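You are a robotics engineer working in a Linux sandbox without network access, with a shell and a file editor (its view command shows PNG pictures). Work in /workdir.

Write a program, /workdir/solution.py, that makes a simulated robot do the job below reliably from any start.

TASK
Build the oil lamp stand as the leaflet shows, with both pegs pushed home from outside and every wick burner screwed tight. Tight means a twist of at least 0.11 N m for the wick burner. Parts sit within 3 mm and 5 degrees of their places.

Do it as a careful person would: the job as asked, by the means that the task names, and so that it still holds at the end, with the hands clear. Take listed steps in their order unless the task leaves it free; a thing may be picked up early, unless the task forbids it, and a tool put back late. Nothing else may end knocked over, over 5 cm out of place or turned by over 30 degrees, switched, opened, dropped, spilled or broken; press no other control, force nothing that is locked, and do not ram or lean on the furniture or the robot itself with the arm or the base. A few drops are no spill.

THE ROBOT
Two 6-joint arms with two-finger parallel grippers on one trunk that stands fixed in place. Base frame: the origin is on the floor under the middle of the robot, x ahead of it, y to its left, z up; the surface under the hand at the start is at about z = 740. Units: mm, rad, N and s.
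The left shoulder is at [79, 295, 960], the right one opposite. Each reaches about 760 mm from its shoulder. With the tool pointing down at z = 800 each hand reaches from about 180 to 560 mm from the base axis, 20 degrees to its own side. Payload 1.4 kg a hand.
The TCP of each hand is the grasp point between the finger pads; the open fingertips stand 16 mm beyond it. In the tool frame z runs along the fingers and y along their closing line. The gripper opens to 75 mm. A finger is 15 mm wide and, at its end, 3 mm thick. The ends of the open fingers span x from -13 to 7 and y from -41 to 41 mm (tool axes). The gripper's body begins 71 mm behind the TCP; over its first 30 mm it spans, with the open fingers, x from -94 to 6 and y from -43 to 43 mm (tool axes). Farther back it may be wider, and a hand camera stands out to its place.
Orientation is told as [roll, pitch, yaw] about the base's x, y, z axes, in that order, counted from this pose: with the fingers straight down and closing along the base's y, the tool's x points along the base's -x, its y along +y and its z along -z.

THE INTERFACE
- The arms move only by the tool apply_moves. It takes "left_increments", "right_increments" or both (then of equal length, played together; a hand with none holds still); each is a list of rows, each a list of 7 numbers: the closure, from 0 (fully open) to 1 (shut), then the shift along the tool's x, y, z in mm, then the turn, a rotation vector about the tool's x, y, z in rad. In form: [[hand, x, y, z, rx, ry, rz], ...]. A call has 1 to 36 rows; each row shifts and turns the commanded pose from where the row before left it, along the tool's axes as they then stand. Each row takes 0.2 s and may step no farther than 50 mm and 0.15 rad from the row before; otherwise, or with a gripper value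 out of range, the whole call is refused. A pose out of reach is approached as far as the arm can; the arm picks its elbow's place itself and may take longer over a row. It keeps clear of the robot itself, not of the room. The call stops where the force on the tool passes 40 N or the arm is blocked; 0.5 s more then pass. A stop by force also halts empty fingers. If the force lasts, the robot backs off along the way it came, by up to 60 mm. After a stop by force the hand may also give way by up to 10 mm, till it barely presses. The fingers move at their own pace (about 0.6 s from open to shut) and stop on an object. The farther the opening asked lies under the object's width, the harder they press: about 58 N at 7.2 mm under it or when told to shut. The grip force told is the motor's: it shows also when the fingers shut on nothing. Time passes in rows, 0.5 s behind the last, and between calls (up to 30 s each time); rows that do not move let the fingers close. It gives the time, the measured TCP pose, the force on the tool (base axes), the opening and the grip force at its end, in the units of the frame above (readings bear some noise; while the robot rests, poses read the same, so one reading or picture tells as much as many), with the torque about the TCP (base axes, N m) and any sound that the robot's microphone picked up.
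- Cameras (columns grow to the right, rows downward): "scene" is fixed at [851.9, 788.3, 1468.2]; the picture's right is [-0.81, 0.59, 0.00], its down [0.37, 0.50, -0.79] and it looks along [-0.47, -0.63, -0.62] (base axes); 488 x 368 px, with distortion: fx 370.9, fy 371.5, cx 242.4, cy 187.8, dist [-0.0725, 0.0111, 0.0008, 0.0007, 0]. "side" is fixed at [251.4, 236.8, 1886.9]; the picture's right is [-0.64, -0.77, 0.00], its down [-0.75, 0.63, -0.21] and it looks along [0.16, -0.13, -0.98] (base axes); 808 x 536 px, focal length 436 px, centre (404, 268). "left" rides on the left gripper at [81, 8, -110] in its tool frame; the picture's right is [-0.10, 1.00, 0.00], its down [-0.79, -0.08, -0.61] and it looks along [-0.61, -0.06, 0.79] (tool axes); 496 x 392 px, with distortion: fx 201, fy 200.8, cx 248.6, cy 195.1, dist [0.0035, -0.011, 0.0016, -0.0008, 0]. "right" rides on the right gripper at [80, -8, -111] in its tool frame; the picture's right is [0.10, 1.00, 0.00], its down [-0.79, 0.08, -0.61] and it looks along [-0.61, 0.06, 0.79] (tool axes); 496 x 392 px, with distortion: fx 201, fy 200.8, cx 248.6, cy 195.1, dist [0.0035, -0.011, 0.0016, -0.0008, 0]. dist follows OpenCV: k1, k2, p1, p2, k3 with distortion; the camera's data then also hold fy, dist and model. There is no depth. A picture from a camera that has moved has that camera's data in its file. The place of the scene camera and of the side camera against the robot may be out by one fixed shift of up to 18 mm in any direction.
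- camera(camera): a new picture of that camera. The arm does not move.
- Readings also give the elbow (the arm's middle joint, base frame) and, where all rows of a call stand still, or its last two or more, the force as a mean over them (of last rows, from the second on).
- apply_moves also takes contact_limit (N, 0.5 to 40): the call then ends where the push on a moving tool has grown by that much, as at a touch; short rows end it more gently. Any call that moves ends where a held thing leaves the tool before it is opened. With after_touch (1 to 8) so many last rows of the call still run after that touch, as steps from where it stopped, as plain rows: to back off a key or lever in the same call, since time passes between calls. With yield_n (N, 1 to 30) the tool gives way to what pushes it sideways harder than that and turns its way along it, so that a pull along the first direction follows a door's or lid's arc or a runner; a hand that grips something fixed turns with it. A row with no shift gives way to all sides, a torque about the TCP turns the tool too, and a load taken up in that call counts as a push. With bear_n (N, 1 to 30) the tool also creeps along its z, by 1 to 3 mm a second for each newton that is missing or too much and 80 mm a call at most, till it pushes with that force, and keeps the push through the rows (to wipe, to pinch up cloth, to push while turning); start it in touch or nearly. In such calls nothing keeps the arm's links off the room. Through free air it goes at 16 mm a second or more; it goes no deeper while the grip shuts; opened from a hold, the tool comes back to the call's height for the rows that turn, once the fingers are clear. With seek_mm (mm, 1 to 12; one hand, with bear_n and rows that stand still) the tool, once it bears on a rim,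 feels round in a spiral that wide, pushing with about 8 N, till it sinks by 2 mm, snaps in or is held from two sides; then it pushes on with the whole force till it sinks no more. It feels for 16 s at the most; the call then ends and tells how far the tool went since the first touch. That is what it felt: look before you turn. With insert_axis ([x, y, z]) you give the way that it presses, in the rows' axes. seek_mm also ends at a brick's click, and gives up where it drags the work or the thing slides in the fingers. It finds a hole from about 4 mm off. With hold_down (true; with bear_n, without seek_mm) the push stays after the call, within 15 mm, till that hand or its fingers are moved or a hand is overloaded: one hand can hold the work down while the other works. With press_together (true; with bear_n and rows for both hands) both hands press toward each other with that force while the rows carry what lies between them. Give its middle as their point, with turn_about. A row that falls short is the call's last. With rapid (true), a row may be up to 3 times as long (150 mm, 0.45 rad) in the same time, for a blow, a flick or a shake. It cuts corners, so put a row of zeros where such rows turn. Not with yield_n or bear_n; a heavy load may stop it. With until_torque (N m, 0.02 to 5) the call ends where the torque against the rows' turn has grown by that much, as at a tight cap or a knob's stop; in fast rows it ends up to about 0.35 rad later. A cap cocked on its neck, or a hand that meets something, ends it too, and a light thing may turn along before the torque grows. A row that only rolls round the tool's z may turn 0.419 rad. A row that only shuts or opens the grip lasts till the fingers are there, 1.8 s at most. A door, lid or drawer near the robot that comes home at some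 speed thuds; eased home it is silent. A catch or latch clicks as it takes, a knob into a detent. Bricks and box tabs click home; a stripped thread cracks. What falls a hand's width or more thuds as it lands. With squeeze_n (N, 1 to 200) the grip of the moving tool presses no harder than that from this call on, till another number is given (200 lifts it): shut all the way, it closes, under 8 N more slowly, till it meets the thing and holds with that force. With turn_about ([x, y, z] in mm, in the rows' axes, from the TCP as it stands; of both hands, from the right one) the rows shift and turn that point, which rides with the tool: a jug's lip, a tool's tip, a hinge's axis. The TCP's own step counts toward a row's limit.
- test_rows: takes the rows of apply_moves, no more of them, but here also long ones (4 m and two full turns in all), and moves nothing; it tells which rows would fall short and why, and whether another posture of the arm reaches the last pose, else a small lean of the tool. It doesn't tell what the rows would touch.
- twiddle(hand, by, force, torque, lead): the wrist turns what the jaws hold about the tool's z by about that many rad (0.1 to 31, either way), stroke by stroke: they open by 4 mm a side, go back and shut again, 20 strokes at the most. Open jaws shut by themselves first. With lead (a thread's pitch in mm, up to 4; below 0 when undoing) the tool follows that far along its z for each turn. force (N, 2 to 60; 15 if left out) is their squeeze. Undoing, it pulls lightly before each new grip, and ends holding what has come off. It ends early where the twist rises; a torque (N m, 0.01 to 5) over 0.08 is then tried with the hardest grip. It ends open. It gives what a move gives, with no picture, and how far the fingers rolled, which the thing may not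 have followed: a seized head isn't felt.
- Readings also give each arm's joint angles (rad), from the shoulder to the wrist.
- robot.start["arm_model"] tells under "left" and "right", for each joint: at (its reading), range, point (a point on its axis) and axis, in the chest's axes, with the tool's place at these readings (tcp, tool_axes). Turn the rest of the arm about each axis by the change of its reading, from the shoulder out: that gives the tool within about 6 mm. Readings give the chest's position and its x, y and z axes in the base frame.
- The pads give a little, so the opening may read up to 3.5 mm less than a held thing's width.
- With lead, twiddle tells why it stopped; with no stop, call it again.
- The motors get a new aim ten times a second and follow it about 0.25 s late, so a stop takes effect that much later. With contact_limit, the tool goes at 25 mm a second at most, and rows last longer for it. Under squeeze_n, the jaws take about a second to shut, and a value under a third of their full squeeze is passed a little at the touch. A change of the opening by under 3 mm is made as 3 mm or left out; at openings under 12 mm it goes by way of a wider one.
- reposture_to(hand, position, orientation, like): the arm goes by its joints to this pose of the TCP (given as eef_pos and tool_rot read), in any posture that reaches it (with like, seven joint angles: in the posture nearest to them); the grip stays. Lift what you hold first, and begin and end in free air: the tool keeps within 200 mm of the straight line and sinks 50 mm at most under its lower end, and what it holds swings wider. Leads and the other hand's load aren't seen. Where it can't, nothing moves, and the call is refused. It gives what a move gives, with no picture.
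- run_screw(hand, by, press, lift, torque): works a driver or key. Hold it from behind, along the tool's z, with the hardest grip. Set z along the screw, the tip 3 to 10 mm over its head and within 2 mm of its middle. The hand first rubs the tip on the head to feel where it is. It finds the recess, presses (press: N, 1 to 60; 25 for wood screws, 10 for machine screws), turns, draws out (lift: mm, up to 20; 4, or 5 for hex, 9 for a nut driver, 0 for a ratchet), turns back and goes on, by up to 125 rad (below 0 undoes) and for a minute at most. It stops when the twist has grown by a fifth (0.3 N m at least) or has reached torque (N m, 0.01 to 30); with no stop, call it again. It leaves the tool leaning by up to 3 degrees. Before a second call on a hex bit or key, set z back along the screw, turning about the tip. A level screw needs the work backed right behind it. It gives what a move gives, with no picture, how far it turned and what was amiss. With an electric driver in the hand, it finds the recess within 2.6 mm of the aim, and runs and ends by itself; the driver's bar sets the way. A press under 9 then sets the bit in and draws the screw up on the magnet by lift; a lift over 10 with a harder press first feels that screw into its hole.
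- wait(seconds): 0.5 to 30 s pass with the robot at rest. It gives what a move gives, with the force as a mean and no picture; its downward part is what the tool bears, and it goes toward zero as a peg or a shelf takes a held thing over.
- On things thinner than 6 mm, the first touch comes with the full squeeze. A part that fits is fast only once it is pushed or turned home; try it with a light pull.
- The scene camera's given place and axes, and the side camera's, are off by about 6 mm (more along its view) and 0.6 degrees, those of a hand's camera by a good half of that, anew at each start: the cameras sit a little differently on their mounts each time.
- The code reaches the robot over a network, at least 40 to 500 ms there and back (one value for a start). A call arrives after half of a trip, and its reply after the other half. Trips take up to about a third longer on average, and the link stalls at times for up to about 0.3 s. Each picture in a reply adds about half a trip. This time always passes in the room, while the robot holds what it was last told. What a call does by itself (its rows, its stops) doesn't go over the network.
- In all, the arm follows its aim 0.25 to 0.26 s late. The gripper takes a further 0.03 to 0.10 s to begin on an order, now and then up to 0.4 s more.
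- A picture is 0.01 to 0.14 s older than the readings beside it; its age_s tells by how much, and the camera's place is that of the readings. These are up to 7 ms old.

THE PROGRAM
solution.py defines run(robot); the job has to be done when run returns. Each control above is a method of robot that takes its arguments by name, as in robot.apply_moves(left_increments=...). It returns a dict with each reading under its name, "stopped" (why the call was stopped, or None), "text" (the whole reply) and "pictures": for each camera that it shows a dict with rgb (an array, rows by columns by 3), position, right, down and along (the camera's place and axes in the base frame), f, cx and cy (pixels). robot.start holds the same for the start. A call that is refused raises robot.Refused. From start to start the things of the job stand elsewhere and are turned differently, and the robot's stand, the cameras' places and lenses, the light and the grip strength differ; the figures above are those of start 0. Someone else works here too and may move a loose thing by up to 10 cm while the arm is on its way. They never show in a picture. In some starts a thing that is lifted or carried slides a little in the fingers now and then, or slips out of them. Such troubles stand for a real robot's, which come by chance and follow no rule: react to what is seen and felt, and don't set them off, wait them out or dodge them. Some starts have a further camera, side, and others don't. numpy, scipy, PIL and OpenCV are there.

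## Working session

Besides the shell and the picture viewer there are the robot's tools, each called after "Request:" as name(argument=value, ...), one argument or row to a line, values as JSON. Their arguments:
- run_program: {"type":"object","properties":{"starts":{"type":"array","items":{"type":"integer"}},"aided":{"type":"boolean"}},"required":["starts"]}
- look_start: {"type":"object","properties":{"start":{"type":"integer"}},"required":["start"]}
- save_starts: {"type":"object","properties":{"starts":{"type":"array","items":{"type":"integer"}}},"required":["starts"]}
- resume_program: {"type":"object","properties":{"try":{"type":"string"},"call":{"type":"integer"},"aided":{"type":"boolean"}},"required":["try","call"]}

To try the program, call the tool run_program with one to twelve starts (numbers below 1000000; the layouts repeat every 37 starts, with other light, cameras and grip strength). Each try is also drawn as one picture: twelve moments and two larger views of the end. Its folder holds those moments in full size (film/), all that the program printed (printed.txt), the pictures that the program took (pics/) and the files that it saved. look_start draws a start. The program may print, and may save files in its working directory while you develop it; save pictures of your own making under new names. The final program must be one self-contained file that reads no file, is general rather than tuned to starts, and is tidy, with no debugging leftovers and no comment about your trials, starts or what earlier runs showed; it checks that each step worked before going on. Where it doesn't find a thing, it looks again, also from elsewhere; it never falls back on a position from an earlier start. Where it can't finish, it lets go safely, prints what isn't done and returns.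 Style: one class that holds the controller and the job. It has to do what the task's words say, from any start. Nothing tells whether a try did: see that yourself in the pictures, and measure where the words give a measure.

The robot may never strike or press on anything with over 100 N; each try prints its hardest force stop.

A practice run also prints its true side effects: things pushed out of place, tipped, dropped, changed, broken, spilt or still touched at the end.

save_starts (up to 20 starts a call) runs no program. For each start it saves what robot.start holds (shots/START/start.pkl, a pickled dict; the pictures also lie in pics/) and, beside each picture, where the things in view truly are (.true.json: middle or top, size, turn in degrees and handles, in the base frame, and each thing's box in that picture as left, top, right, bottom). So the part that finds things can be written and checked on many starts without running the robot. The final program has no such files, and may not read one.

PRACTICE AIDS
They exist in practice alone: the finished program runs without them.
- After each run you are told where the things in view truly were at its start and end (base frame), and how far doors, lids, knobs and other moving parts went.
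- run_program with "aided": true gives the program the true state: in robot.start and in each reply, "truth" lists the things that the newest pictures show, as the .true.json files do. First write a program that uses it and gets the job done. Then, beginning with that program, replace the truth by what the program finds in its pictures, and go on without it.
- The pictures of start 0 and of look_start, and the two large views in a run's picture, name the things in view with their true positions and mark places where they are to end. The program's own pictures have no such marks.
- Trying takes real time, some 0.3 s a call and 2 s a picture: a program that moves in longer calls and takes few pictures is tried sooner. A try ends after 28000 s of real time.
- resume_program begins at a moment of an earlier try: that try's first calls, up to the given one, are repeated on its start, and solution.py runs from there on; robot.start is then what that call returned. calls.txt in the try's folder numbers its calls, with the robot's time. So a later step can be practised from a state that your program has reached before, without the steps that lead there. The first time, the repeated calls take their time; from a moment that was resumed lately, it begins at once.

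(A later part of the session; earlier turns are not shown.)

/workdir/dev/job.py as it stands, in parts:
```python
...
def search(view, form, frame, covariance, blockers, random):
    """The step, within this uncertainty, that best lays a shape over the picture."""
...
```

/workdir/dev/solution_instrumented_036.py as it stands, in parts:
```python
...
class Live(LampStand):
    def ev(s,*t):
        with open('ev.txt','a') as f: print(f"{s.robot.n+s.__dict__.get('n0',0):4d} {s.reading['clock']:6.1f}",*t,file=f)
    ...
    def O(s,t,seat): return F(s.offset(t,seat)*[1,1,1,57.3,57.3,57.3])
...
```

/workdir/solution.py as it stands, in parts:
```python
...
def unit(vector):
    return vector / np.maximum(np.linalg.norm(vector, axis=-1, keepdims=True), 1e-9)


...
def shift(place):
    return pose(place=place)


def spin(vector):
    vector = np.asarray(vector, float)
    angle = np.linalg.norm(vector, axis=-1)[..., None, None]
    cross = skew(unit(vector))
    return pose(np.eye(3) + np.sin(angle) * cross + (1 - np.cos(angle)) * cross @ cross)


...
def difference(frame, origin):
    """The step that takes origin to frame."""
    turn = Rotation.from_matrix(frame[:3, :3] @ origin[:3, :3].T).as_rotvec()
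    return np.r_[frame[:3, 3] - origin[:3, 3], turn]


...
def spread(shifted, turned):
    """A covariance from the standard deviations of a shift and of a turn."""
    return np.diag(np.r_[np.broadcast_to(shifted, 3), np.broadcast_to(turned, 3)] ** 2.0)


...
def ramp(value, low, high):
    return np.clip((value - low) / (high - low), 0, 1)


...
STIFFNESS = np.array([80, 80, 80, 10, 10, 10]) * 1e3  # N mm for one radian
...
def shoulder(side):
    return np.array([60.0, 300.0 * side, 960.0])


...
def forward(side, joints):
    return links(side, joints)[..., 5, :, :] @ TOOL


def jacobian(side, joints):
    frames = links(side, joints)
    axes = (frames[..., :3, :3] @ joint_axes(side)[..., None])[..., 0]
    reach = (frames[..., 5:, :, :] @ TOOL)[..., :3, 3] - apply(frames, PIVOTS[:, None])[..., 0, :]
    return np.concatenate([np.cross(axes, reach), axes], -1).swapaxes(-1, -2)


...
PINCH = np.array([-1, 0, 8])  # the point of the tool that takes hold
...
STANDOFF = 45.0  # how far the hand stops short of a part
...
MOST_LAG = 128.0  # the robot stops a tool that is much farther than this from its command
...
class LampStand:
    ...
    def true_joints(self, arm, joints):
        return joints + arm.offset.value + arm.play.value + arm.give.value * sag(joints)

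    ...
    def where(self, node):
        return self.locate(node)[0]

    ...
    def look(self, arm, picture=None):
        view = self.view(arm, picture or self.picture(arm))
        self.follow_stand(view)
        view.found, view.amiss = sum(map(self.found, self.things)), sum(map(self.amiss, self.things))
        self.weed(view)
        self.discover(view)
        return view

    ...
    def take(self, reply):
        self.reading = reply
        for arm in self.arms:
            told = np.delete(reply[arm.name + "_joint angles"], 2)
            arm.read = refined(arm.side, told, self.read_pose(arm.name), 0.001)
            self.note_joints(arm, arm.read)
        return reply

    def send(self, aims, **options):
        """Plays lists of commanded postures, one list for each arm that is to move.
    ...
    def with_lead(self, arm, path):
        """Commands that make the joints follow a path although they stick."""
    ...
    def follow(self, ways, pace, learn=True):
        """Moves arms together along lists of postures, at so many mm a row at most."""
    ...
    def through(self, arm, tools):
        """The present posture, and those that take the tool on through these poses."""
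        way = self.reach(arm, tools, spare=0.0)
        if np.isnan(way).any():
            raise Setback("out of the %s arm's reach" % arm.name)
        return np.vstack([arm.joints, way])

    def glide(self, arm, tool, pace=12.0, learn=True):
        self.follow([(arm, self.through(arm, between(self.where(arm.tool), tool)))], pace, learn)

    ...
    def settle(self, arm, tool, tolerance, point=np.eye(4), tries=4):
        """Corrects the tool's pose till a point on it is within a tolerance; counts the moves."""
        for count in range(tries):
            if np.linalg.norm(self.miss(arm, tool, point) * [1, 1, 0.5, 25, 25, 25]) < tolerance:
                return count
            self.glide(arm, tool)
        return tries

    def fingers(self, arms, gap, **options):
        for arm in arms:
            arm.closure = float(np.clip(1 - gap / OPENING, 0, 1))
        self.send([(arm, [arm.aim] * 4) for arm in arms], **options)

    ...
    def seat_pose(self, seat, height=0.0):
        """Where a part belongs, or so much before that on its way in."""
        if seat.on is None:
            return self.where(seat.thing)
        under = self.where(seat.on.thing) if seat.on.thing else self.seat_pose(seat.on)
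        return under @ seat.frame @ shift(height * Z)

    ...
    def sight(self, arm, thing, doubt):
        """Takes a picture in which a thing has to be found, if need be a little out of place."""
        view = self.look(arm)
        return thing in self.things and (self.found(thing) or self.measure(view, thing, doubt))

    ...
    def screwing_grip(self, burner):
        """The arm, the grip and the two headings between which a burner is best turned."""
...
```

```bash
cd /workdir && ls runs/036_start205 | head -30 && tail -30 runs/036_start205/printed.txt && grep -i "stroke\|twist" runs/036_start205/ev.txt | tail -40
```

```text
calls.txt
ck_107_242.80.pkl
ck_1095_2279.10.pkl
ck_1135_2348.20.pkl
ck_1149_2382.60.pkl
ck_1176_2430.50.pkl
ck_1205_2484.70.pkl
ck_1243_2553.10.pkl
ck_1305_2702.00.pkl
ck_1356_2811.60.pkl
ck_1394_2891.00.pkl
ck_147_313.30.pkl
ck_192_389.50.pkl
ck_280_535.20.pkl
ck_307_577.00.pkl
ck_343_647.60.pkl
ck_35_63.90.pkl
ck_381_707.20.pkl
ck_410_773.90.pkl
ck_435_821.80.pkl
ck_458_860.50.pkl
ck_488_914.40.pkl
ck_543_997.20.pkl
ck_577_1057.70.pkl
ck_665_1298.60.pkl
ck_696_1350.90.pkl
ck_814_1648.20.pkl
ck_839_1683.70.pkl
ck_867_1734.90.pkl
ck_946_1937.90.pkl
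Setback: the peg does not sit right
Setback: the peg does not sit right
Setback: the hand does not get to the burner
Setback: the chimney is not where it was
Setback: the finial does not sit right
Setback: the finial does not sit right
The lamp stand is built.
 641 1233.4   stroke h0.02 f26 tw0.13 turned18.7 beyond0.0 F[[1.5, -0.8, 21.8]] d[]
 647 1251.7   stroke h-0.23 f26 tw0.2 turned21.1 beyond2.3 F[[0.8, -0.9, 22.7]] d[]
 655 1272.8   stroke h-0.10 f26 tw0.17 turned23.4 beyond4.7 F[[0.8, -0.9, 22.9]] d[]
 663 1293.9   stroke h0.03 f26 tw0.22 turned25.7 beyond7.0 F[[2.1, -0.2, 22.5]] d[]
 706 1373.7   stroke h6.79 f11 tw0.02 turned0.0 beyond0.0 F[[4.0, -0.3, 10.3]] d[]
 715 1395.5   stroke h6.29 f18 tw0.09 turned2.3 beyond0.0 F[[4.0, -1.0, 15.8]] d[]
 722 1414.8   stroke h5.49 f18 tw0.06 turned4.7 beyond0.0 F[[3.0, 0.0, 15.0]] d[]
 731 1436.6   stroke h4.66 f18 tw0.06 turned7.0 beyond0.0 F[[1.5, -0.3, 16.3]] d[]
 738 1456.0   stroke h3.80 f18 tw0.04 turned9.4 beyond0.0 F[[0.8, -0.5, 15.0]] d[]
 744 1474.0   stroke h3.02 f18 tw0.02 turned11.7 beyond0.0 F[[2.7, -0.4, 15.1]] d[]
 752 1494.7   stroke h2.21 f18 tw0.07 turned14.1 beyond0.0 F[[3.3, -1.5, 15.8]] d[]
 758 1512.6   stroke h1.43 f18 tw0.08 turned16.5 beyond0.0 F[[2.9, -1.6, 14.8]] d[]
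 767 1534.4   stroke h0.65 f18 tw0.11 turned18.8 beyond0.0 F[[2.8, -1.2, 14.7]] d[]
 775 1555.0   stroke h0.17 f26 tw0.13 turned21.1 beyond0.0 F[[0.3, -1.6, 22.3]] d[]
 784 1577.0   stroke h0.23 f26 tw0.13 turned23.5 beyond2.3 F[[1.7, -1.1, 22.7]] d[]
 793 1598.8   stroke h0.28 f26 tw0.15 turned25.8 beyond4.7 F[[0.9, -0.8, 22.5]] d[]
 802 1620.5   stroke h0.33 f26 tw0.17 turned28.2 beyond7.0 F[[1.1, 0.5, 22.6]] d[]
 811 1642.3   stroke h0.34 f26 tw0.13 turned30.5 beyond9.4 F[[2.0, 0.5, 21.3]] d[]
 878 1759.1   stroke h6.27 f11 tw0.08 turned0.0 beyond0.0 F[[-4.7, -3.9, 8.9]] d[[[-0.1, -0.1, -0.1], [-1.8, 1.1, -0.4]]]
 887 1781.9   stroke h5.28 f18 tw0.06 turned2.4 beyond0.0 F[[-3.3, -3.2, 16.0]] d[[[-0.1, 0.1, -0.1], [2.2, 0.2, -1.3]]]
 896 1804.7   stroke h4.57 f18 tw0.09 turned4.7 beyond0.0 F[[-3.0, -1.9, 16.5]] d[[[-0.0, -0.0, 0.1], [2.5, -2.0, -0.6]]]
 904 1826.2   stroke h3.96 f18 tw0.03 turned7.1 beyond0.0 F[[-2.4, -3.4, 16.5]] d[[[0.1, 0.0, 0.1], [1.7, -0.6, -0.8]]]
 910 1845.1   stroke h3.16 f18 tw0.05 turned9.4 beyond0.0 F[[-2.3, -2.5, 17.9]] d[[[0.0, 0.0, 0.0], [2.5, -2.4, -0.8]]]
 917 1865.4   stroke h1.81 f18 tw0.07 turned11.8 beyond0.0 F[[-2.7, -2.4, 16.9]] d[[[-0.0, -0.0, 0.1], [2.6, -2.9, -2.2]]]
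 926 1888.1   stroke h0.88 f18 tw0.05 turned14.1 beyond0.0 F[[-2.8, -3.7, 16.8]] d[[[0.1, -0.0, 0.1], [0.6, -0.0, -2.1]]]
 935 1910.8   stroke h0.14 f26 tw0.08 turned16.5 beyond0.0 F[[-2.0, -3.6, 24.2]] d[[[0.0, 0.0, -0.0], [2.8, -2.4, -2.3]]]
 944 1933.4   stroke h-0.14 f26 tw0.22 turned18.9 beyond2.4 F[[-1.4, -2.7, 24.2]] d[[[0.1, 0.0, 0.1], [0.7, -1.2, -1.9]]]
 995 2024.7   stroke h6.16 f11 tw0.03 turned0.0 beyond0.0 F[[0.6, 0.0, 7.0]] d[]
1002 2043.8   stroke h5.51 f18 tw0.04 turned2.4 beyond0.0 F[[2.8, -1.7, 15.9]] d[]
1011 2065.5   stroke h4.82 f18 tw0.07 turned4.7 beyond0.0 F[[2.6, -1.4, 16.1]] d[]
1018 2085.1   stroke h4.07 f18 tw0.02 turned7.1 beyond0.0 F[[1.7, -1.8, 15.1]] d[]
1027 2106.5   stroke h3.41 f18 tw0.05 turned9.4 beyond0.0 F[[0.7, -1.4, 14.5]] d[]
1035 2127.3   stroke h2.59 f18 tw0.04 turned11.8 beyond0.0 F[[-1.4, -0.8, 14.2]] d[]
1044 2149.4   stroke h1.78 f18 tw0.08 turned14.1 beyond0.0 F[[2.4, -2.0, 15.0]] d[]
1053 2171.2   stroke h1.04 f18 tw0.16 turned16.5 beyond0.0 F[[0.7, -0.9, 14.2]] d[]
1062 2192.9   stroke h0.19 f26 tw0.19 turned18.8 beyond0.0 F[[-1.0, -0.3, 23.4]] d[]
1070 2213.7   stroke h-0.10 f26 tw0.18 turned21.2 beyond2.3 F[[1.3, -1.5, 22.5]] d[]
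1076 2232.0   stroke h0.04 f26 tw0.17 turned23.5 beyond4.7 F[[0.7, -0.7, 21.6]] d[]
1086 2254.7   stroke h0.20 f26 tw0.15 turned25.8 beyond7.0 F[[0.7, -1.4, 22.5]] d[]
1093 2273.9   stroke h0.11 f26 tw0.15 turned28.2 beyond9.4 F[[-1.6, 0.5, 20.1]] d[]
```

```bash
cd /workdir && cat > dev/tw.py <<'EOF'
import glob, re, sys, numpy as np
for run in sorted(glob.glob('runs/03[456]_*')):
    try: lines = [l for l in open(run + '/ev.txt') if ' stroke ' in l]
    except FileNotFoundError: continue
    groups = []
    for l in lines:
        m = re.search(r'h(-?[\d.]+) f(\d+) tw(\S+) turned(-?[\d.]+) beyond([\d.]+) F\[\[(.*?)\]\]', l)
        if not m: continue
        h, f, tw, t, b, F = m.groups()
        row = (float(h), int(f), np.nan if tw == 'None' else float(tw), float(t), float(b), float(F.split(',')[2]))
        if row[3] == 0 or not groups: groups.append([])
        groups[-1].append(row)
    out = []
    for g in groups:
        g = np.array(g)
        run_ = g[(g[:, 0] > 1.5), 2]; end = g[g[:, 4] > 0, 2]
        if len(end): out.append('%.2f|%.2f %.2f F%.0f' % (np.nanmean(run_), np.nanmean(end), np.nanmax(end), g[-1, 5]))
    print(run[5:], '  '.join(out))
EOF
./py dev/tw.py
```

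```text
034_start111 0.09|0.20 0.21 F19  0.07|0.23 0.23 F20  0.06|0.18 0.24 F24  0.07|0.21 0.21 F23
034_start114 0.08|0.16 0.19 F20  0.09|0.21 0.21 F20  0.06|0.21 0.21 F20  0.07|0.21 0.24 F21
034_start115 0.05|0.21 0.22 F23  0.07|0.18 0.23 F22  0.07|0.21 0.23 F24  0.07|0.18 0.22 F20
034_start116 0.07|0.15 0.18 F22  0.09|0.21 0.22 F22  0.03|0.21 0.21 F24  0.02|0.13 0.15 F24
034_start119 0.09|0.22 0.22 F21  0.02|0.12 0.15 F22  0.03|0.13 0.15 F23  0.03|0.15 0.17 F23
034_start121 0.08|0.20 0.26 F21  0.07|0.17 0.20 F19  0.07|0.20 0.22 F22  0.05|0.20 0.23 F22
034_start132 0.09|0.28 0.28 F20  0.08|0.21 0.26 F20  0.08|0.21 0.21 F19  0.12|0.18 0.20 F19
034_start133 0.06|0.18 0.25 F22  0.07|0.23 0.26 F21  0.06|0.17 0.19 F21  0.06|0.17 0.22 F21
034_start136 0.07|0.18 0.19 F20  0.07|0.22 0.23 F21  0.04|0.25 0.25 F25  0.09|0.23 0.23 F20
034_start137 
034_start147 0.06|0.17 0.23 F22  0.04|0.14 0.25 F22  0.04|0.13 0.18 F15  0.04|0.14 0.16 F16
034_start15 0.07|0.17 0.19 F18  0.08|0.19 0.24 F21  0.06|0.23 0.23 F24  0.07|0.21 0.21 F24
035_start149 0.09|0.18 0.21 F21  0.08|0.22 0.22 F23  0.08|0.18 0.20 F21  0.06|0.14 0.16 F20
035_start157 0.08|0.18 0.21 F17  0.03|0.14 0.17 F22  0.07|0.15 0.17 F22  0.05|0.23 0.23 F25
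035_start159 0.06|0.14 0.16 F24  0.07|0.24 0.24 F22  0.07|0.21 0.23 F22  0.07|0.25 0.25 F23
035_start160 0.06|0.20 0.23 F22  0.03|0.14 0.18 F22  0.04|0.19 0.24 F26  0.03|0.15 0.18 F22
035_start161 0.07|0.19 0.20 F22  0.07|0.17 0.20 F21  0.06|0.20 0.25 F25  0.06|0.22 0.24 F25
035_start162 0.07|0.16 0.18 F22  0.08|0.28 0.28 F22  0.09|0.22 0.22 F21  0.07|0.17 0.21 F20
035_start164 0.07|0.26 0.26 F22  0.07|0.17 0.21 F21  0.07|0.26 0.26 F21  0.05|0.14 0.18 F22
035_start165 0.07|0.20 0.22 F20  0.07|0.18 0.19 F21  0.09|0.24 0.24 F23  0.08|0.18 0.21 F21
035_start167 0.05|0.17 0.21 F22  0.03|0.17 0.18 F22  0.05|0.21 0.21 F23  0.07|0.21 0.24 F24
035_start170 0.06|0.17 0.19 F21  0.07|0.19 0.21 F20  0.06|0.18 0.20 F21
035_start174 
035_start183 0.05|0.16 0.18 F22  0.07|0.17 0.20 F20  0.08|0.16 0.20 F24  0.07|0.17 0.19 F21
036_start205 0.06|0.20 0.22 F22  0.05|0.15 0.17 F21  0.06|0.22 0.22 F24  0.05|0.16 0.18 F20
036_start207 0.05|0.17 0.19 F21  0.07|0.33 0.33 F23  0.06|0.21 0.21 F21  0.06|0.17 0.19 F21
036_start208 0.07|0.19 0.24 F19  0.07|0.18 0.20 F18  0.05|0.15 0.17 F22  0.06|0.15 0.19 F21
036_start209 0.07|0.21 0.26 F19  0.04|0.20 0.22 F21  0.09|0.21 0.21 F23  0.04|0.20 0.23 F24
036_start211 0.06|0.19 0.20 F19  0.08|0.14 0.17 F16  0.08|0.14 0.20 F16  0.08|0.14 0.16 F16
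036_start213 0.09|0.17 0.21 F20  0.09|0.24 0.24 F21  0.06|0.17 0.20 F21  0.05|0.19 0.22 F24
036_start214 0.06|0.17 0.17 F20  0.08|0.26 0.26 F21  0.06|0.17 0.20 F23  0.07|0.18 0.20 F20
036_start215 0.04|0.18 0.24 F22  0.06|0.18 0.22 F25  0.06|0.19 0.23 F20  0.06|0.15 0.17 F20
036_start217 0.07|0.16 0.19 F22  0.06|0.21 0.23 F21  0.06|0.16 0.18 F20  0.08|0.18 0.20 F20
036_start218 0.08|0.21 0.21 F21  0.07|0.22 0.24 F24  0.06|0.23 0.23 F24  0.06|0.18 0.20 F21
036_start219 0.08|0.20 0.22 F21  0.08|0.18 0.23 F21  0.06|0.20 0.23 F22  0.04|0.21 0.24 F24
036_start248 0.07|0.23 0.23 F21  0.07|0.22 0.22 F16  0.07|0.15 0.17 F15  0.09|0.17 0.22 F13
```

```bash
cd /workdir && ls runs | head -60 | tr '\n' ' '; echo; ls runs/023*; cat runs/023*/printed.txt | head -80; cat runs/023*/ev.txt 2>/dev/null | tail -60
```

```text
003_start22 004_start0 005_start0 005_start1 005_start37 006_start1 007_start15 007_start2 007_start35 008_start0 009_start6 010_start27 011_start27 012_start27 013_start27 014_start27 015_start27 016_start27 017_start27 018_start27 019_start27 020_start27 021_start27 022_start27 023_start27 024_start27 025_start38 025_start44 025_start48 025_start51 025_start55 025_start59 025_start63 025_start65 025_start70 025_start73 026_start2 026_start27 026_start6 027_start2 028_start2 029_start2 030_start15 030_start2 030_start27 030_start6 031_start15 032_start2 032_start27 033_start100 033_start101 033_start105 033_start81 033_start82 033_start89 033_start92 033_start96 034_start111 034_start114 034_start115 
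calls.txt
ch_d.png
ch_h.png
ck_chim.pkl
ck_tw.pkl
film
film.png
pics
printed.txt
solution.py
0 [(-13.3, 0.2, 0.03), (-15.0, -0.9, 0.05), (-9.7, -0.1, 0.07), (-13.6, 0.4, 0.04)]
5 [(-22.8, 4.8, 0.08), (-16.6, 2.2, 0.08), (-18.5, 5.8, 0.13), (-21.8, 3.9, 0.13)]
12 [(-21.4, 11.6, 0.16), (-19.1, 9.0, 0.09), (-20.0, 11.0, 0.11), (-26.6, 10.1, 0.17)]
19 [(-20.4, 12.3, 0.12), (-27.2, 13.5, 0.2), (-26.6, 13.1, 0.16), (-26.7, 12.0, 0.16)]
26 [(-33.8, 24.8, 0.26), (-33.9, 21.9, 0.26), (-37.8, 22.6, 0.3), (-32.8, 21.4, 0.17)]
33 [(-26.4, 26.1, 0.12), (-33.1, 26.4, 0.23), (-35.3, 24.5, 0.25), (-39.4, 26.4, 0.24)]
CK tw call 503 t 977.5
chimney left 0.8 [-0.17, 0.0, -0.98, 781.73]
gap 37.7 [0.4, -0.0, -0.5, 0.0, -0.0, -0.0]
[-0.1, -1.0, 19.5, -0.1, 0.0, -0.1]
10 [-0.9, -1.7, 9.7, -0.1, 0.2, -0.2] [5.8, -5.6, 1.1]
4 [-1.0, -1.5, 3.5, -0.1, 0.2, -0.1] [3.6, -3.9, -0.1]
-5 [-1.5, -1.7, 0.4, -0.1, 0.1, -0.2] [3.9, -3.6, 6.2]
[-1.3, -1.2, 42.1]
CK chim call 544 t 1057.6
finial right 1.9 [-0.17, -0.0, -0.98, 857.64]
gap 12.8 [-2.1, -0.6, -0.4, 0.3, -0.4, -0.0]
Traceback (most recent call last):
  File "solution.py", line 29, in run
    p,a=grab(fi,seat());st=lambda:seat()@p.left;j.travel(a,j.carrying(a,st()@shift(110*Z)));j.glide(a,j.carrying(a,st()@shift(38*Z)));rel=feel(j,a,st,18,'finial')
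                                                ~~~~~~~~^^^^^^^^^^^^^^^^^^^^^^^^^^^^^^^^^^^
  File "/workdir/dev/job.py", line 984, in travel
    raise Setback("out of the %s arm's reach" % arm.name)
job.Setback: out of the right arm's reach
```

```bash
cd /workdir && cat dev/live.py dev/mk.py; grep " stroke\| CK \|screw" runs/036_start211/ev.txt | head -90
```

```text
from dbg import *
import os,glob,traceback,functools
LIMIT=3000;JOBFILE=LampStand.build.__code__.co_filename;JOBEND=LampStand.finish.__code__.co_firstlineno+12
class Live(LampStand):
    def ev(s,*t):
        with open('ev.txt','a') as f: print(f"{s.robot.n+s.__dict__.get('n0',0):4d} {s.reading['clock']:6.1f}",*t,file=f)
    def setback(s,e):
        s.ev('SETBACK',type(e).__name__,str(e)[:200],'>'.join(f.name for f in traceback.extract_tb(e.__traceback__) if f.lineno<JOBEND and f.filename==JOBFILE))
        if not isinstance(e,Setback): s.ev(traceback.format_exc())
    def nm(s,t): return t.kind+str(F(s.where(t)[:3,3],0))
    def look(s,a,picture=None):
        v=super().look(a,picture)
        if not s.__dict__.get('mapping'):
            n=s.robot.n+s.__dict__.get('n0',0);who=[f.name for f in traceback.extract_stack()[:-1] if f.lineno<JOBEND and f.filename==JOBFILE][-3:]
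            os.makedirs('o',exist_ok=True);cv2.imwrite(f'o/{n}.jpg',overlay(s,v,2,label=f'{n} {a.name} '+'>'.join(who)),[1,80])
            L=a.load;x=''
            if L: x=f' load {L.kind} '+(f'sup{L.seen.support:.2f} n{L.seen.count} col{L.seen.colour:.2f} w{L.seen.weakest:.2f} step{F(L.seen.step*[1,1,1,57,57,57])}' if L.seen else 'unseen')
            s.ev('  look',a.name[0],'>'.join(who[-2:]),f'{v.found}/{v.amiss}',[f'{t.kind}:{t.seen.support:.2f}/{t.seen.colour:.2f}/{t.seen.weakest:.2f}/b{t.seen.bare:.1f}' for t in s.things if s.amiss(t)] or '',x)
        return v
    def take(s,r):
        if r['stopped']: s.ev('  STOP',r['stopped'],txt(r)[:160])
        if s.__dict__.get('first',0) is None: s.first=[r[a.name+'_force'] for a in s.arms if not a.parked]
        return super().take(r)
    def relax(s,a):
        s.ev('  relax',a.name[0],sys._getframe(1).f_code.co_name,F((a.aim-a.joints)*1e3,0));super().relax(a)
    def map_out(s,t):
        s.mapping=True;v=super().map_out(t);s.mapping=False;s.ev('map',np.sum([(q.found,q.amiss) for q in v],0));return v
    def measure(s,v,t,doubt=0):
        c=sys._getframe(1).f_code.co_name;r=super().measure(v,t,doubt)
        if c=='check_load': s.ev('  SLID',t.kind,F(t.seen.step[:3]),round(t.seen.support,2))
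        return r
    def witness(s,a):
        t=a.load;b=t.frame
        try: super().witness(a)
        finally: s.ev('  WITNESS',t.kind,D(t.frame@shift(20*Z),b@shift(20*Z)))
    def track(s,v):
        super().track(v)
        if sys._getframe(1).f_code.co_name=='witness':
            n=s.robot.n+s.__dict__.get('n0',0);cv2.imwrite(f'o/{n}.jpg',overlay(s,v,2,label=f'{n} witness'),[1,80]);t=s.other(v.arm).load
            s.ev('  wit',t.seen and f'{t.seen.good} sup{t.seen.support:.2f} n{t.seen.count} w{t.seen.weakest:.2f}')
    def squeeze_pegs(s,p):
        s.pushers=p
        try: r=super().squeeze_pegs(p)
        finally: s.pushers=None
        s.ev('  left',round(r,1));return r
    def reverse(s,v,t):
        b=t.frame;super().reverse(v,t)
        if t.frame is not b: s.ev('  REVERSED',s.nm(t),round(t.votes))
    def stroke(s,a,tools,f,p):
        L=sys._getframe(1).f_locals;z=s.pinches()[a.side<0];s.first=None;tw=super().stroke(a,tools,f,p)
        s.ev(f'  stroke h{L["height"]:.2f} f{f} tw{tw} turned{L["seat"].turned:.1f} beyond{L["seat"].beyond:.1f} F{s.first} d{F(s.pinches()[a.side<0]-z)}');return tw
    def survey(s):
        super().survey();s.ev('survey',len(s.things),'missing',s.missing())
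        if not s.missing(): pickle.dump((s.table_top,s.heights,[(t.kind,s.where(t)) for t in s.things]),open('lay.pkl','wb'))
    def ck(s):
        n=s.robot.n+s.__dict__.get('n0',0);d={k:v for k,v in vars(s).items() if k not in('robot','clutter')};d['n0']=n
        pickle.dump(d,open(f'ck_{n}_{s.reading["clock"]:.2f}.pkl','wb'));s.ev('CK',n)
    def advance(s,step):
        if s.robot.n>LIMIT: raise KeyboardInterrupt('limit')
        s.ck();t0=time.process_time()
        try: super().advance(step)
        except Exception as e:
            s.setback(e);raise
    def carry_out(s,m):
        g=s.where(m.thing)@m.turn@m.grip;e=m.end.frame@m.grip;tl=lambda g:round(np.degrees(np.arccos(-g[2,2])))
        s.ev('MOVE',s.nm(m.thing),m.arm.name,'->','seat' if m.end.seat else 'stop',F(m.end.frame[:3,3],0),'w',m.width,'tilt',tl(g),tl(e));super().carry_out(m)
    def shut_on(s,arms,t,w):
        try: super().shut_on(arms,t,w)
        finally: s.ev('  shut',[s.gap(a) for a in arms],w)
    def O(s,t,seat): return F(s.offset(t,seat)*[1,1,1,57.3,57.3,57.3])
    def sink(s,a,seat,h,lift=0):
        b=s.O(a.load,seat);super().sink(a,seat,h,lift);s.ev('  sink',h,lift,b,s.O(a.load,seat),s.reading[a.name+'_force'])
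    def feel_round(s,a,seat,d):
        b=s.O(a.load,seat);super().feel_round(a,seat,d);s.ev('  feel',b,s.O(a.load,seat))
    def enter(s,a,seat):
        s.cur=seat
        try: super().enter(a,seat)
        finally: s.cur=None
    def glide(s,a,tool,pace=12.,learn=True):
        c=s.__dict__.get('cur');b=c and pace==5 and s.O(a.load,c)
        super().glide(a,tool,pace,learn)
        if b: s.ev('  tap rim',c.rim,b[:3],s.O(a.load,c),'up',round(s.seat_pose(c)[2,0]))
    def confirm(s,t,seat):
        b=s.O(t,seat)
        try: super().confirm(t,seat)
        finally: s.ev('  confirm',t.kind,b,s.O(t,seat))
    def move_rail(s,rail,*fr,**k):
        super().move_rail(rail,*fr,**k);s.ev('  rail',F(s.rail_ends(rail,s.steps[2][0])),s.O(rail,s.steps[2][0])[3],[s.reading[a.name+'_force'] for a in s.arms])
    def press(s,p):
        b=[s.where(a.tool) for a,_,_ in p];super().press(p)
        s.ev('  press',[(round(np.linalg.norm(f)),F((s.where(a.tool)-q)[:3,3]@unit(f))) for (a,f,_),q in zip(p,b)],[F(s.miss(e.arm,s.seat_pose(e.seat)@e.frame)[:3]@-e.out) for e in s.__dict__.get('pushers') or []])
    def push_pegs(s,seats):
        s.ev('PUSH',[s.O(q.thing,q) for q in seats])
        try: super().push_pegs(seats)
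        finally: s.ev('  pushed',[s.O(q.thing,q) for q in seats])
    def screw(s,seat): s.ev('SCREW',s.nm(seat.thing));super().screw(seat)
    def screwing_grip(s,b):
        r=super().screwing_grip(b);s.ev('  grip',r[0].name,'tilt',round(np.degrees(np.arccos(-r[1].frame[2,2]))),F(r[2:],2));return r
    def rescue(s,step):
        m=super().rescue(step)
        if m: s.ev('RESCUE')
        return m
    def fit_rail(s,*a): s.ev('RAIL');super().fit_rail(*a)
    def lose(s,t): s.ev('  LOSE',s.nm(t),sys._getframe(1).f_code.co_name);super().lose(t)
    def recall(s,v,g):
        n=len(s.things);super().recall(v,g)
        if len(s.things)>n: s.ev('  RECALLED',s.nm(s.things[-1]),s.things[-1].seen.support,F(s.where(s.things[-1])[:3,2],2))
    def recover(s):
        s.ev('RECOVER')
        try: super().recover()
        except Exception as e:
            s.setback(e);raise
        s.ev('  missing',s.missing())
class Un(pickle.Unpickler):
    def find_class(s,m,n): return Record if n=='Record' else super().find_class(m,n)
def unpick(p): return Un(open(p,'rb')).load()
import types
Record.__module__='jobrec';sys.modules['jobrec']=types.SimpleNamespace(Record=Record)
def load(path,robot,cls=Live):
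    j=cls.__new__(cls);j.__dict__.update(unpick(path));j.robot=robot
    for t in j.things: t.shape=SHAPES[t.kind];t.seen=None;vars(t).setdefault('way_out',LIFT)
    for q,n in zip(j.seats(),[q for st in leaflet() for q in st]): vars(q).update({k:v for k,v in vars(n).items() if k not in('on','thing','done') and(k not in('tries','turned','beyond') or k not in vars(q))})
    for k,v in dict(mapped=True,mishaps=[],peg_pushes=0,losses=[],ghosts=[]).items(): vars(j).setdefault(k,v)
    for a in j.arms: vars(a).setdefault('in_doubt',False);vars(a).setdefault('read',a.joints);vars(a).setdefault('bias',np.eye(6,8)*.05)
    j.note_clutter(j.heights);return j
def run(robot,cls=Live):
    c=robot.start['clock']
    if c>0:
        P=glob.glob(f'/workdir/runs/*_start{startno()}*/ck_*_*.*.pkl');P=[p for p in P if abs(float(p[:-4].split('_')[-1])-c)<12]
        p=min(P,key=lambda p:np.abs(np.subtract(*[r['left_eef_pos']+r['right_eef_pos'] for r in(unpick(p)['reading'],robot.start)])).sum())
        j=load(p,Tap(robot),cls);j.ev('resumed',p)
    else: j=cls(Tap(robot))
    try: j.build();j.finish()
    except BaseException: j.ev(traceback.format_exc());print(traceback.format_exc()[-600:])
    j.ev('END',[q.kind for q in j.seats() if not q.done]);j.ck()
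"""solution.py = job + embedded instrumentation (one file)"""
import ast
src=open('/workdir/dev/dbg.py').read();want={'overlay','Tap','startno','F','D','txt','kinds'}
parts=[ast.get_source_segment(src,n) for n in ast.parse(src).body if getattr(n,'name','') in want]
live=open('/workdir/dev/live.py').read().replace('from dbg import *','import sys,pickle,time')
open('/workdir/solution.py','w').write(open('/workdir/dev/job.py').read()+'\n\n'+'\n'.join(parts)+'\n'+live)
  36   67.2 CK 36
  36   67.2 CK 36
  54  120.3 CK 54
  61  134.2 CK 61
  84  182.2 CK 84
 129  265.9 CK 129
 200  366.9 CK 200
 254  444.1 CK 254
 284  499.7 CK 284
 305  546.0 CK 305
 344  615.5 CK 344
 372  682.7 CK 372
 398  732.1 CK 398
 425  783.4 CK 425
 450  830.1 CK 450
 483  886.3 CK 483
 518  943.1 CK 518
 520  948.3   look l screw>sight 10/0  
 522  951.6   look l screw>sight 8/0  
 530  966.9   stroke h5.91 f11 tw0.07 turned0.0 beyond0.0 F[[-5.9, 0.6, 9.9]] d[]
 534  978.4   look l screw>sight 9/0  
 538  989.7   stroke h5.15 f18 tw0.04 turned2.3 beyond0.0 F[[-3.7, -0.3, 15.9]] d[]
 542 1001.4   look l screw>sight 9/0  
 545 1011.5   stroke h4.50 f18 tw0.05 turned4.7 beyond0.0 F[[-2.3, 0.3, 18.0]] d[]
 549 1023.7   look l screw>sight 9/0  
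 556 1038.2   stroke h3.84 f18 tw0.05 turned7.0 beyond0.0 F[[-4.6, 0.7, 16.1]] d[]
 560 1049.7   look l screw>sight 9/0  
 563 1059.6   stroke h3.08 f18 tw0.08 turned9.4 beyond0.0 F[[-2.9, -0.1, 16.3]] d[]
 568 1071.8   look l screw>sight 9/0  
 571 1081.8   stroke h2.34 f18 tw0.08 turned11.7 beyond0.0 F[[-4.6, 1.3, 17.5]] d[]
 575 1093.3   look l screw>sight 9/0  
 581 1106.9   stroke h1.54 f18 tw0.08 turned14.1 beyond0.0 F[[-4.7, 0.6, 16.8]] d[]
 585 1118.2   look l screw>sight 9/0  
 588 1128.2   stroke h0.74 f18 tw0.17 turned16.4 beyond0.0 F[[-5.0, -0.2, 16.2]] d[]
 592 1139.8   look l screw>sight 9/0  
 595 1149.8   stroke h0.01 f26 tw0.21 turned18.8 beyond0.0 F[[-1.8, 0.3, 20.1]] d[]
 599 1161.3   look l screw>sight 9/0  
 605 1175.1   stroke h0.01 f26 tw0.19 turned21.1 beyond2.3 F[[-2.2, -0.3, 19.7]] d[]
 609 1186.4   look l screw>sight 9/0  
 613 1197.6   stroke h0.01 f26 tw0.2 turned23.5 beyond4.7 F[[-3.2, 1.0, 20.0]] d[]
 617 1208.9   look l screw>sight 9/0  
 620 1218.8   stroke h0.05 f26 tw0.2 turned25.8 beyond7.0 F[[-2.1, -0.2, 20.9]] d[]
 624 1230.4   look l screw>sight 9/0  
 630 1244.2   stroke h-0.02 f26 tw0.16 turned28.2 beyond9.4 F[[-3.4, -0.6, 19.4]] d[]
 633 1250.2 CK 633
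 659 1296.7 CK 659
 661 1301.0   look r screw>sight 9/0  
 663 1304.0   look r screw>sight 9/0  
 669 1317.3   stroke h6.74 f11 tw0.03 turned0.0 beyond0.0 F[[-5.9, -3.5, 8.9]] d[[[-0.2, 0.0, 0.1], [-0.8, 3.2, -1.4]]]
 673 1329.0   look r screw>sight 9/0  
 679 1342.3   stroke h5.92 f18 tw0.1 turned2.1 beyond0.0 F[[-3.8, -2.8, 15.4]] d[[[-0.1, -0.0, 0.1], [1.0, 0.2, -3.1]]]
 683 1354.1   look r screw>sight 7/0  
 686 1363.8   stroke h5.21 f18 tw0.07 turned4.2 beyond0.0 F[[-0.4, -1.6, 17.0]] d[[[-0.4, -0.0, 0.0], [1.6, 0.8, 0.2]]]
 691 1377.4   look r screw>sight 6/1  
 694 1386.9   stroke h4.63 f18 tw0.1 turned6.3 beyond0.0 F[[-3.8, -3.0, 15.4]] d[[[-0.1, 0.0, 0.1], [0.6, 2.4, -0.3]]]
 699 1399.5   look r screw>sight 9/0  
 705 1412.8   stroke h4.16 f18 tw0.07 turned8.4 beyond0.0 F[[-3.4, -2.7, 15.5]] d[[[0.0, 0.0, 0.1], [1.2, 0.7, 0.9]]]
 709 1424.7   look r screw>sight 9/0  
 713 1435.5   stroke h3.51 f18 tw0.05 turned10.5 beyond0.0 F[[-3.6, -2.6, 15.5]] d[[[0.0, 0.0, 0.0], [-0.1, -0.4, -0.8]]]
 717 1447.8   look r screw>sight 8/0  
 722 1459.8   stroke h2.89 f18 tw0.09 turned12.5 beyond0.0 F[[-4.5, -3.7, 15.7]] d[[[-0.0, -0.0, 0.1], [1.6, 1.5, -2.6]]]
 726 1471.5   look r screw>sight 9/0  
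 732 1484.7   stroke h2.22 f18 tw0.07 turned14.6 beyond0.0 F[[-3.6, -2.7, 15.3]] d[[[0.0, 0.1, -0.0], [0.2, 2.8, -1.7]]]
 736 1496.5   look r screw>sight 9/0  
 740 1507.3   stroke h1.57 f18 tw0.15 turned16.7 beyond0.0 F[[-3.5, -2.8, 16.1]] d[[[0.0, 0.0, 0.0], [1.1, 0.8, -0.4]]]
 744 1519.4   look r screw>sight 8/0  
 750 1532.8   stroke h0.75 f18 tw0.17 turned18.8 beyond0.0 F[[-3.5, -3.0, 16.3]] d[[[-0.0, -0.0, 0.0], [1.9, 1.4, -2.6]]]
 755 1545.3   look r screw>sight 8/0  
 760 1552.8 SETBACK Setback the fingers missed a burner advance>screw
 764 1558.5 CK 764
 766 1561.4   look r screw>sight 14/0  
 769 1565.8   look r screw>sight 11/1 ['finial:0.84/0.92/0.25/b0.0'] 
 772 1574.9   stroke h0.45 f26 tw0.18 turned20.9 beyond0.0 F[[-3.9, -2.9, 16.5]] d[[[-0.1, -0.0, -0.1], [0.1, 1.7, -1.2]]]
 776 1585.6   look r screw>sight 11/0  
 780 1595.9   stroke h0.54 f26 tw0.15 turned22.7 beyond1.8 F[[-2.6, -2.0, 15.5]] d[[[0.0, 0.0, 0.0], [2.3, 1.4, -1.4]]]
 784 1606.1   look r screw>sight 11/0  
 787 1615.2   stroke h0.51 f26 tw0.13 turned24.5 beyond3.6 F[[-3.8, -3.0, 16.2]] d[[[-0.0, -0.0, -0.0], [1.5, -0.2, -0.6]]]
 791 1625.4   look r screw>sight 12/0  
 794 1634.5   stroke h0.48 f26 tw0.15 turned26.4 beyond5.5 F[[-4.1, -2.7, 17.0]] d[[[-0.0, -0.0, -0.0], [1.8, 1.0, 0.5]]]
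 798 1644.8   look r screw>sight 11/0  
 801 1653.8   stroke h0.52 f26 tw0.17 turned28.2 beyond7.3 F[[1.3, 0.8, 16.7]] d[[[0.0, -0.0, 0.0], [1.3, 1.2, -0.4]]]
 805 1664.1   look r screw>sight 10/0  
 808 1673.1   stroke h0.46 f26 tw0.12 turned30.0 beyond9.1 F[[-3.9, -2.9, 16.2]] d[[[0.1, -0.0, -0.1], [1.8, 0.1, -1.0]]]
 810 1678.2 CK 810
 841 1735.6 CK 841
 843 1740.2   look r screw>sight 9/0  
 845 1743.1   look r screw>sight 5/1 ['burner:0.49/0.32/0.42/b0.0'] 
 852 1756.6   stroke h6.04 f11 tw0.11 turned0.0 beyond0.0 F[[-3.6, -3.5, 8.9]] d[[[0.0, 0.0, 0.0], [-3.0, -0.1, -0.8]]]
 856 1767.1   look r screw>sight 8/0  
 862 1779.9   stroke h5.01 f18 tw0.08 turned1.8 beyond0.0 F[[-4.8, -2.0, 14.4]] d[[[0.0, 0.0, 0.0], [-0.2, 2.5, 2.7]]]
```

```bash
cd /workdir
cat > dev/x1.py <<'EOF'
class Exp(Live):
    def build(s):
        seats=[q for q in s.steps[5] if q.done]
        seat=min(seats,key=lambda q:min(np.linalg.norm((s.where(a.tool)-s.where(q.thing))[:3,3]) for a in s.arms))
        burner=seat.thing;arm,grip,high,low=s.screwing_grip(burner)
        def at(h):
            c=s.seat_pose(seat,0.)[:3,3]
            return shift(c)@spin(np.asarray(h)[...,None]*Z)@grip.frame
        H=np.linspace(high,low,int((high-low)/0.11)+2)
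        s.glide(arm,at(low));s.follow([(arm,s.through(arm,at(H[::-1])))],30)
        out=unit((s.where(burner)[:3,3]-shoulder(arm.side))*[1,1,0])
        def rd():
            f=np.array(s.reading[arm.name+'_force']);t=np.array(s.reading[arm.name+'_ft_torque'])
            r=(s.where(arm.tool)-s.where(burner))[:3,3]/1e3
            return round(float(t[2]+np.cross(r,f)[2]),3),float(t[2]),f.tolist()
        def go(force,lat=0,until=None,shut=True,lagmax=MOST_LAG,look=False):
            if look: s.sight(arm,burner,spread([0.5,0.5,2],0.02))
            s.settle(arm,at(high),1.0,shift(PINCH),tries=3)
            if shut: s.fingers([arm],0,squeeze_n=50)
            start=s.where(arm.tool);p=s.where(burner)[:3,3]
            tools=at(H)[np.r_[0,0,0,0,:len(H),-1]];way=s.through(arm,tools)[1:]
            f=-force*Z+lat*out
            W=np.column_stack([np.tile(f,(len(way),1)),np.cross(p-tools[:,:3,3],f)])
            b=np.einsum('nw,nwj->nj',W,jacobian(arm.side,s.true_joints(arm,way)))/STIFFNESS
            lag=np.linalg.norm((forward(arm.side,way+b)-forward(arm.side,way))[:,:3,3],axis=1).max()+1e-6
            k=min(lagmax/lag,1);cmd=s.with_lead(arm,way)+(ramp(np.arange(len(way)),-1,2)*k)[:,None]*b
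            r=s.send([(arm,cmd[:4])]);r0=rd()
            if not r: r=s.send([(arm,cmd[4:])],**({'until_torque':until} if until else {}))
            ang=-difference(s.where(arm.tool),start)[5];R=[rd()];lagj=F((arm.aim-arm.joints)*1e3,0)
            if not r:
                for w in (0.5,2): s.take(s.robot.wait(seconds=w));R.append(rd())
                s.send([(arm,np.linspace(arm.aim,arm.joints+arm.lead.mean(0),4)[1:])])
            s.ev(f'X f{force*k:.1f} lat{lat*k:.1f} u{until} shut{shut} ang{ang:.2f} r0 {r0[0]} tw',[x[0] for x in R],'raw',R[0][1],'F',R[0][2],lagj,r and r[:40])
            if shut: s.fingers([arm],grip.width+12)
            i=int(np.clip(round(ang/(high-low)*(len(H)-1)),1,len(H)-1))
            s.follow([(arm,s.through(arm,at(H[i::-1])))],30)
        s.ev('X',arm.name,high,low,F(s.where(burner)[:3,3]),F(s.where(s.steps[0][0].thing)[:3,3]))
        for n in range(4): go(0,shut=False,look=n==0)
        for n in range(3): go(0,look=n==0)
        for n in range(4): go(26,look=n==0)
        for u in (0.06,0.09,0.12,0.15,0.18): go(26,until=u,look=u==0.06)
        go(0,until=0.03,shut=False)
        for n in range(3): go(26,lat=6,look=True)
        for n in range(3): go(26,lat=12,look=True)
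        s.look(arm);s.ev('X end',F(s.where(s.steps[0][0].thing)[:3,3]),s.O(seat.on.thing,seat.on))
        s.glide(arm,at(high)@shift(-STANDOFF*Z))
    def finish(s): pass
_run=run
def run(robot): _run(robot,Exp)
EOF
./py dev/mk.py && (echo; cat dev/x1.py) >> solution.py && sed -n '806,814p' runs/036_start211/calls.txt | cut -c1-150; ls runs/036_start211/ck_810*
```

```text
806 1666.5 s apply_moves
807 1671.9 s apply_moves
808 1673.1 s apply_moves
809 1675.2 s apply_moves
810 1678.2 s apply_moves
811 1686.5 s apply_moves
812 1689.5 s apply_moves
813 1690.4 s reposture_to
814 1690.5 s camera
runs/036_start211/ck_810_1678.20.pkl
```

Request:
resume_program(
  try="036_start211",
  call=810,
)

```text
start 211: the program ran to its end; ended at 2197 s after 217 calls; force stops 0; side effects: none; picture: runs/037_start211/film.png
truly, at the start (base frame, mm): lamp stand base middle [566.0, 5.0, 755.0], turned -83.0 degrees; lamp rail middle [443.0, 77.0, 749.0], turned -90.0 degrees; stand post middle [715.0, 395.0, 796.0], turned -103.0 degrees; locking peg middle [345.0, 190.0, 748.0], turned -119.0 degrees; stand post middle [707.0, -99.0, 796.0], turned 146.0 degrees; locking peg middle [336.0, -82.0, 748.0], turned -63.0 degrees; green oil lamp middle [700.0, 250.0, 766.0], turned 97.0 degrees; glass chimney middle [523.0, 384.0, 771.0], turned 145.0 degrees; yellow oil lamp middle [497.0, 519.0, 766.0], turned -168.0 degrees; glass chimney middle [377.0, 341.0, 771.0], turned 164.0 degrees; yellow oil lamp middle [711.0, -33.0, 766.0], turned 177.0 degrees; glass chimney middle [402.0, -199.0, 771.0], turned 36.0 degrees; green oil lamp middle [414.0, -372.0, 766.0], turned -15.0 degrees; glass chimney middle [450.0, -263.0, 771.0], turned 90.0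 degrees; crescent finial middle [679.0, -212.0, 828.0], turned -163.0 degrees; wick burner middle [344.0, 58.0, 757.0], turned 109.0 degrees
truly, at the end (base frame, mm): lamp stand base middle [566.0, 5.0, 755.0], turned -83.0 degrees; lamp rail middle [565.0, 6.0, 827.0], turned -83.0 degrees; stand post middle [545.0, 182.0, 804.0], turned -83.0 degrees; locking peg middle [544.0, 188.0, 844.0], turned 97.0 degrees; stand post middle [586.0, -171.0, 804.0], turned 97.0 degrees; locking peg middle [587.0, -180.0, 844.0], turned 7.0 degrees; green oil lamp middle [551.0, 130.0, 850.0], turned 131.0 degrees; glass chimney middle [523.0, 384.0, 771.0], turned 145.0 degrees; yellow oil lamp middle [560.0, 53.0, 850.0], turned 147.0 degrees; glass chimney middle [377.0, 341.0, 771.0], turned 164.0 degrees; yellow oil lamp middle [571.0, -43.0, 850.0], turned -149.0 degrees; glass chimney middle [402.0, -199.0, 771.0], turned 36.0 degrees; green oil lamp middle [580.0, -120.0, 850.0], turned 17.0 degrees; glass chimney middle [450.0, -263.0, 771.0], turned 90.0 degrees; crescent finial middle [679.0, -212.0, 828.0], turned -163.0 degrees; wick burner middle [344.0, 58.0, 757.0], turned 109.0 degrees
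```

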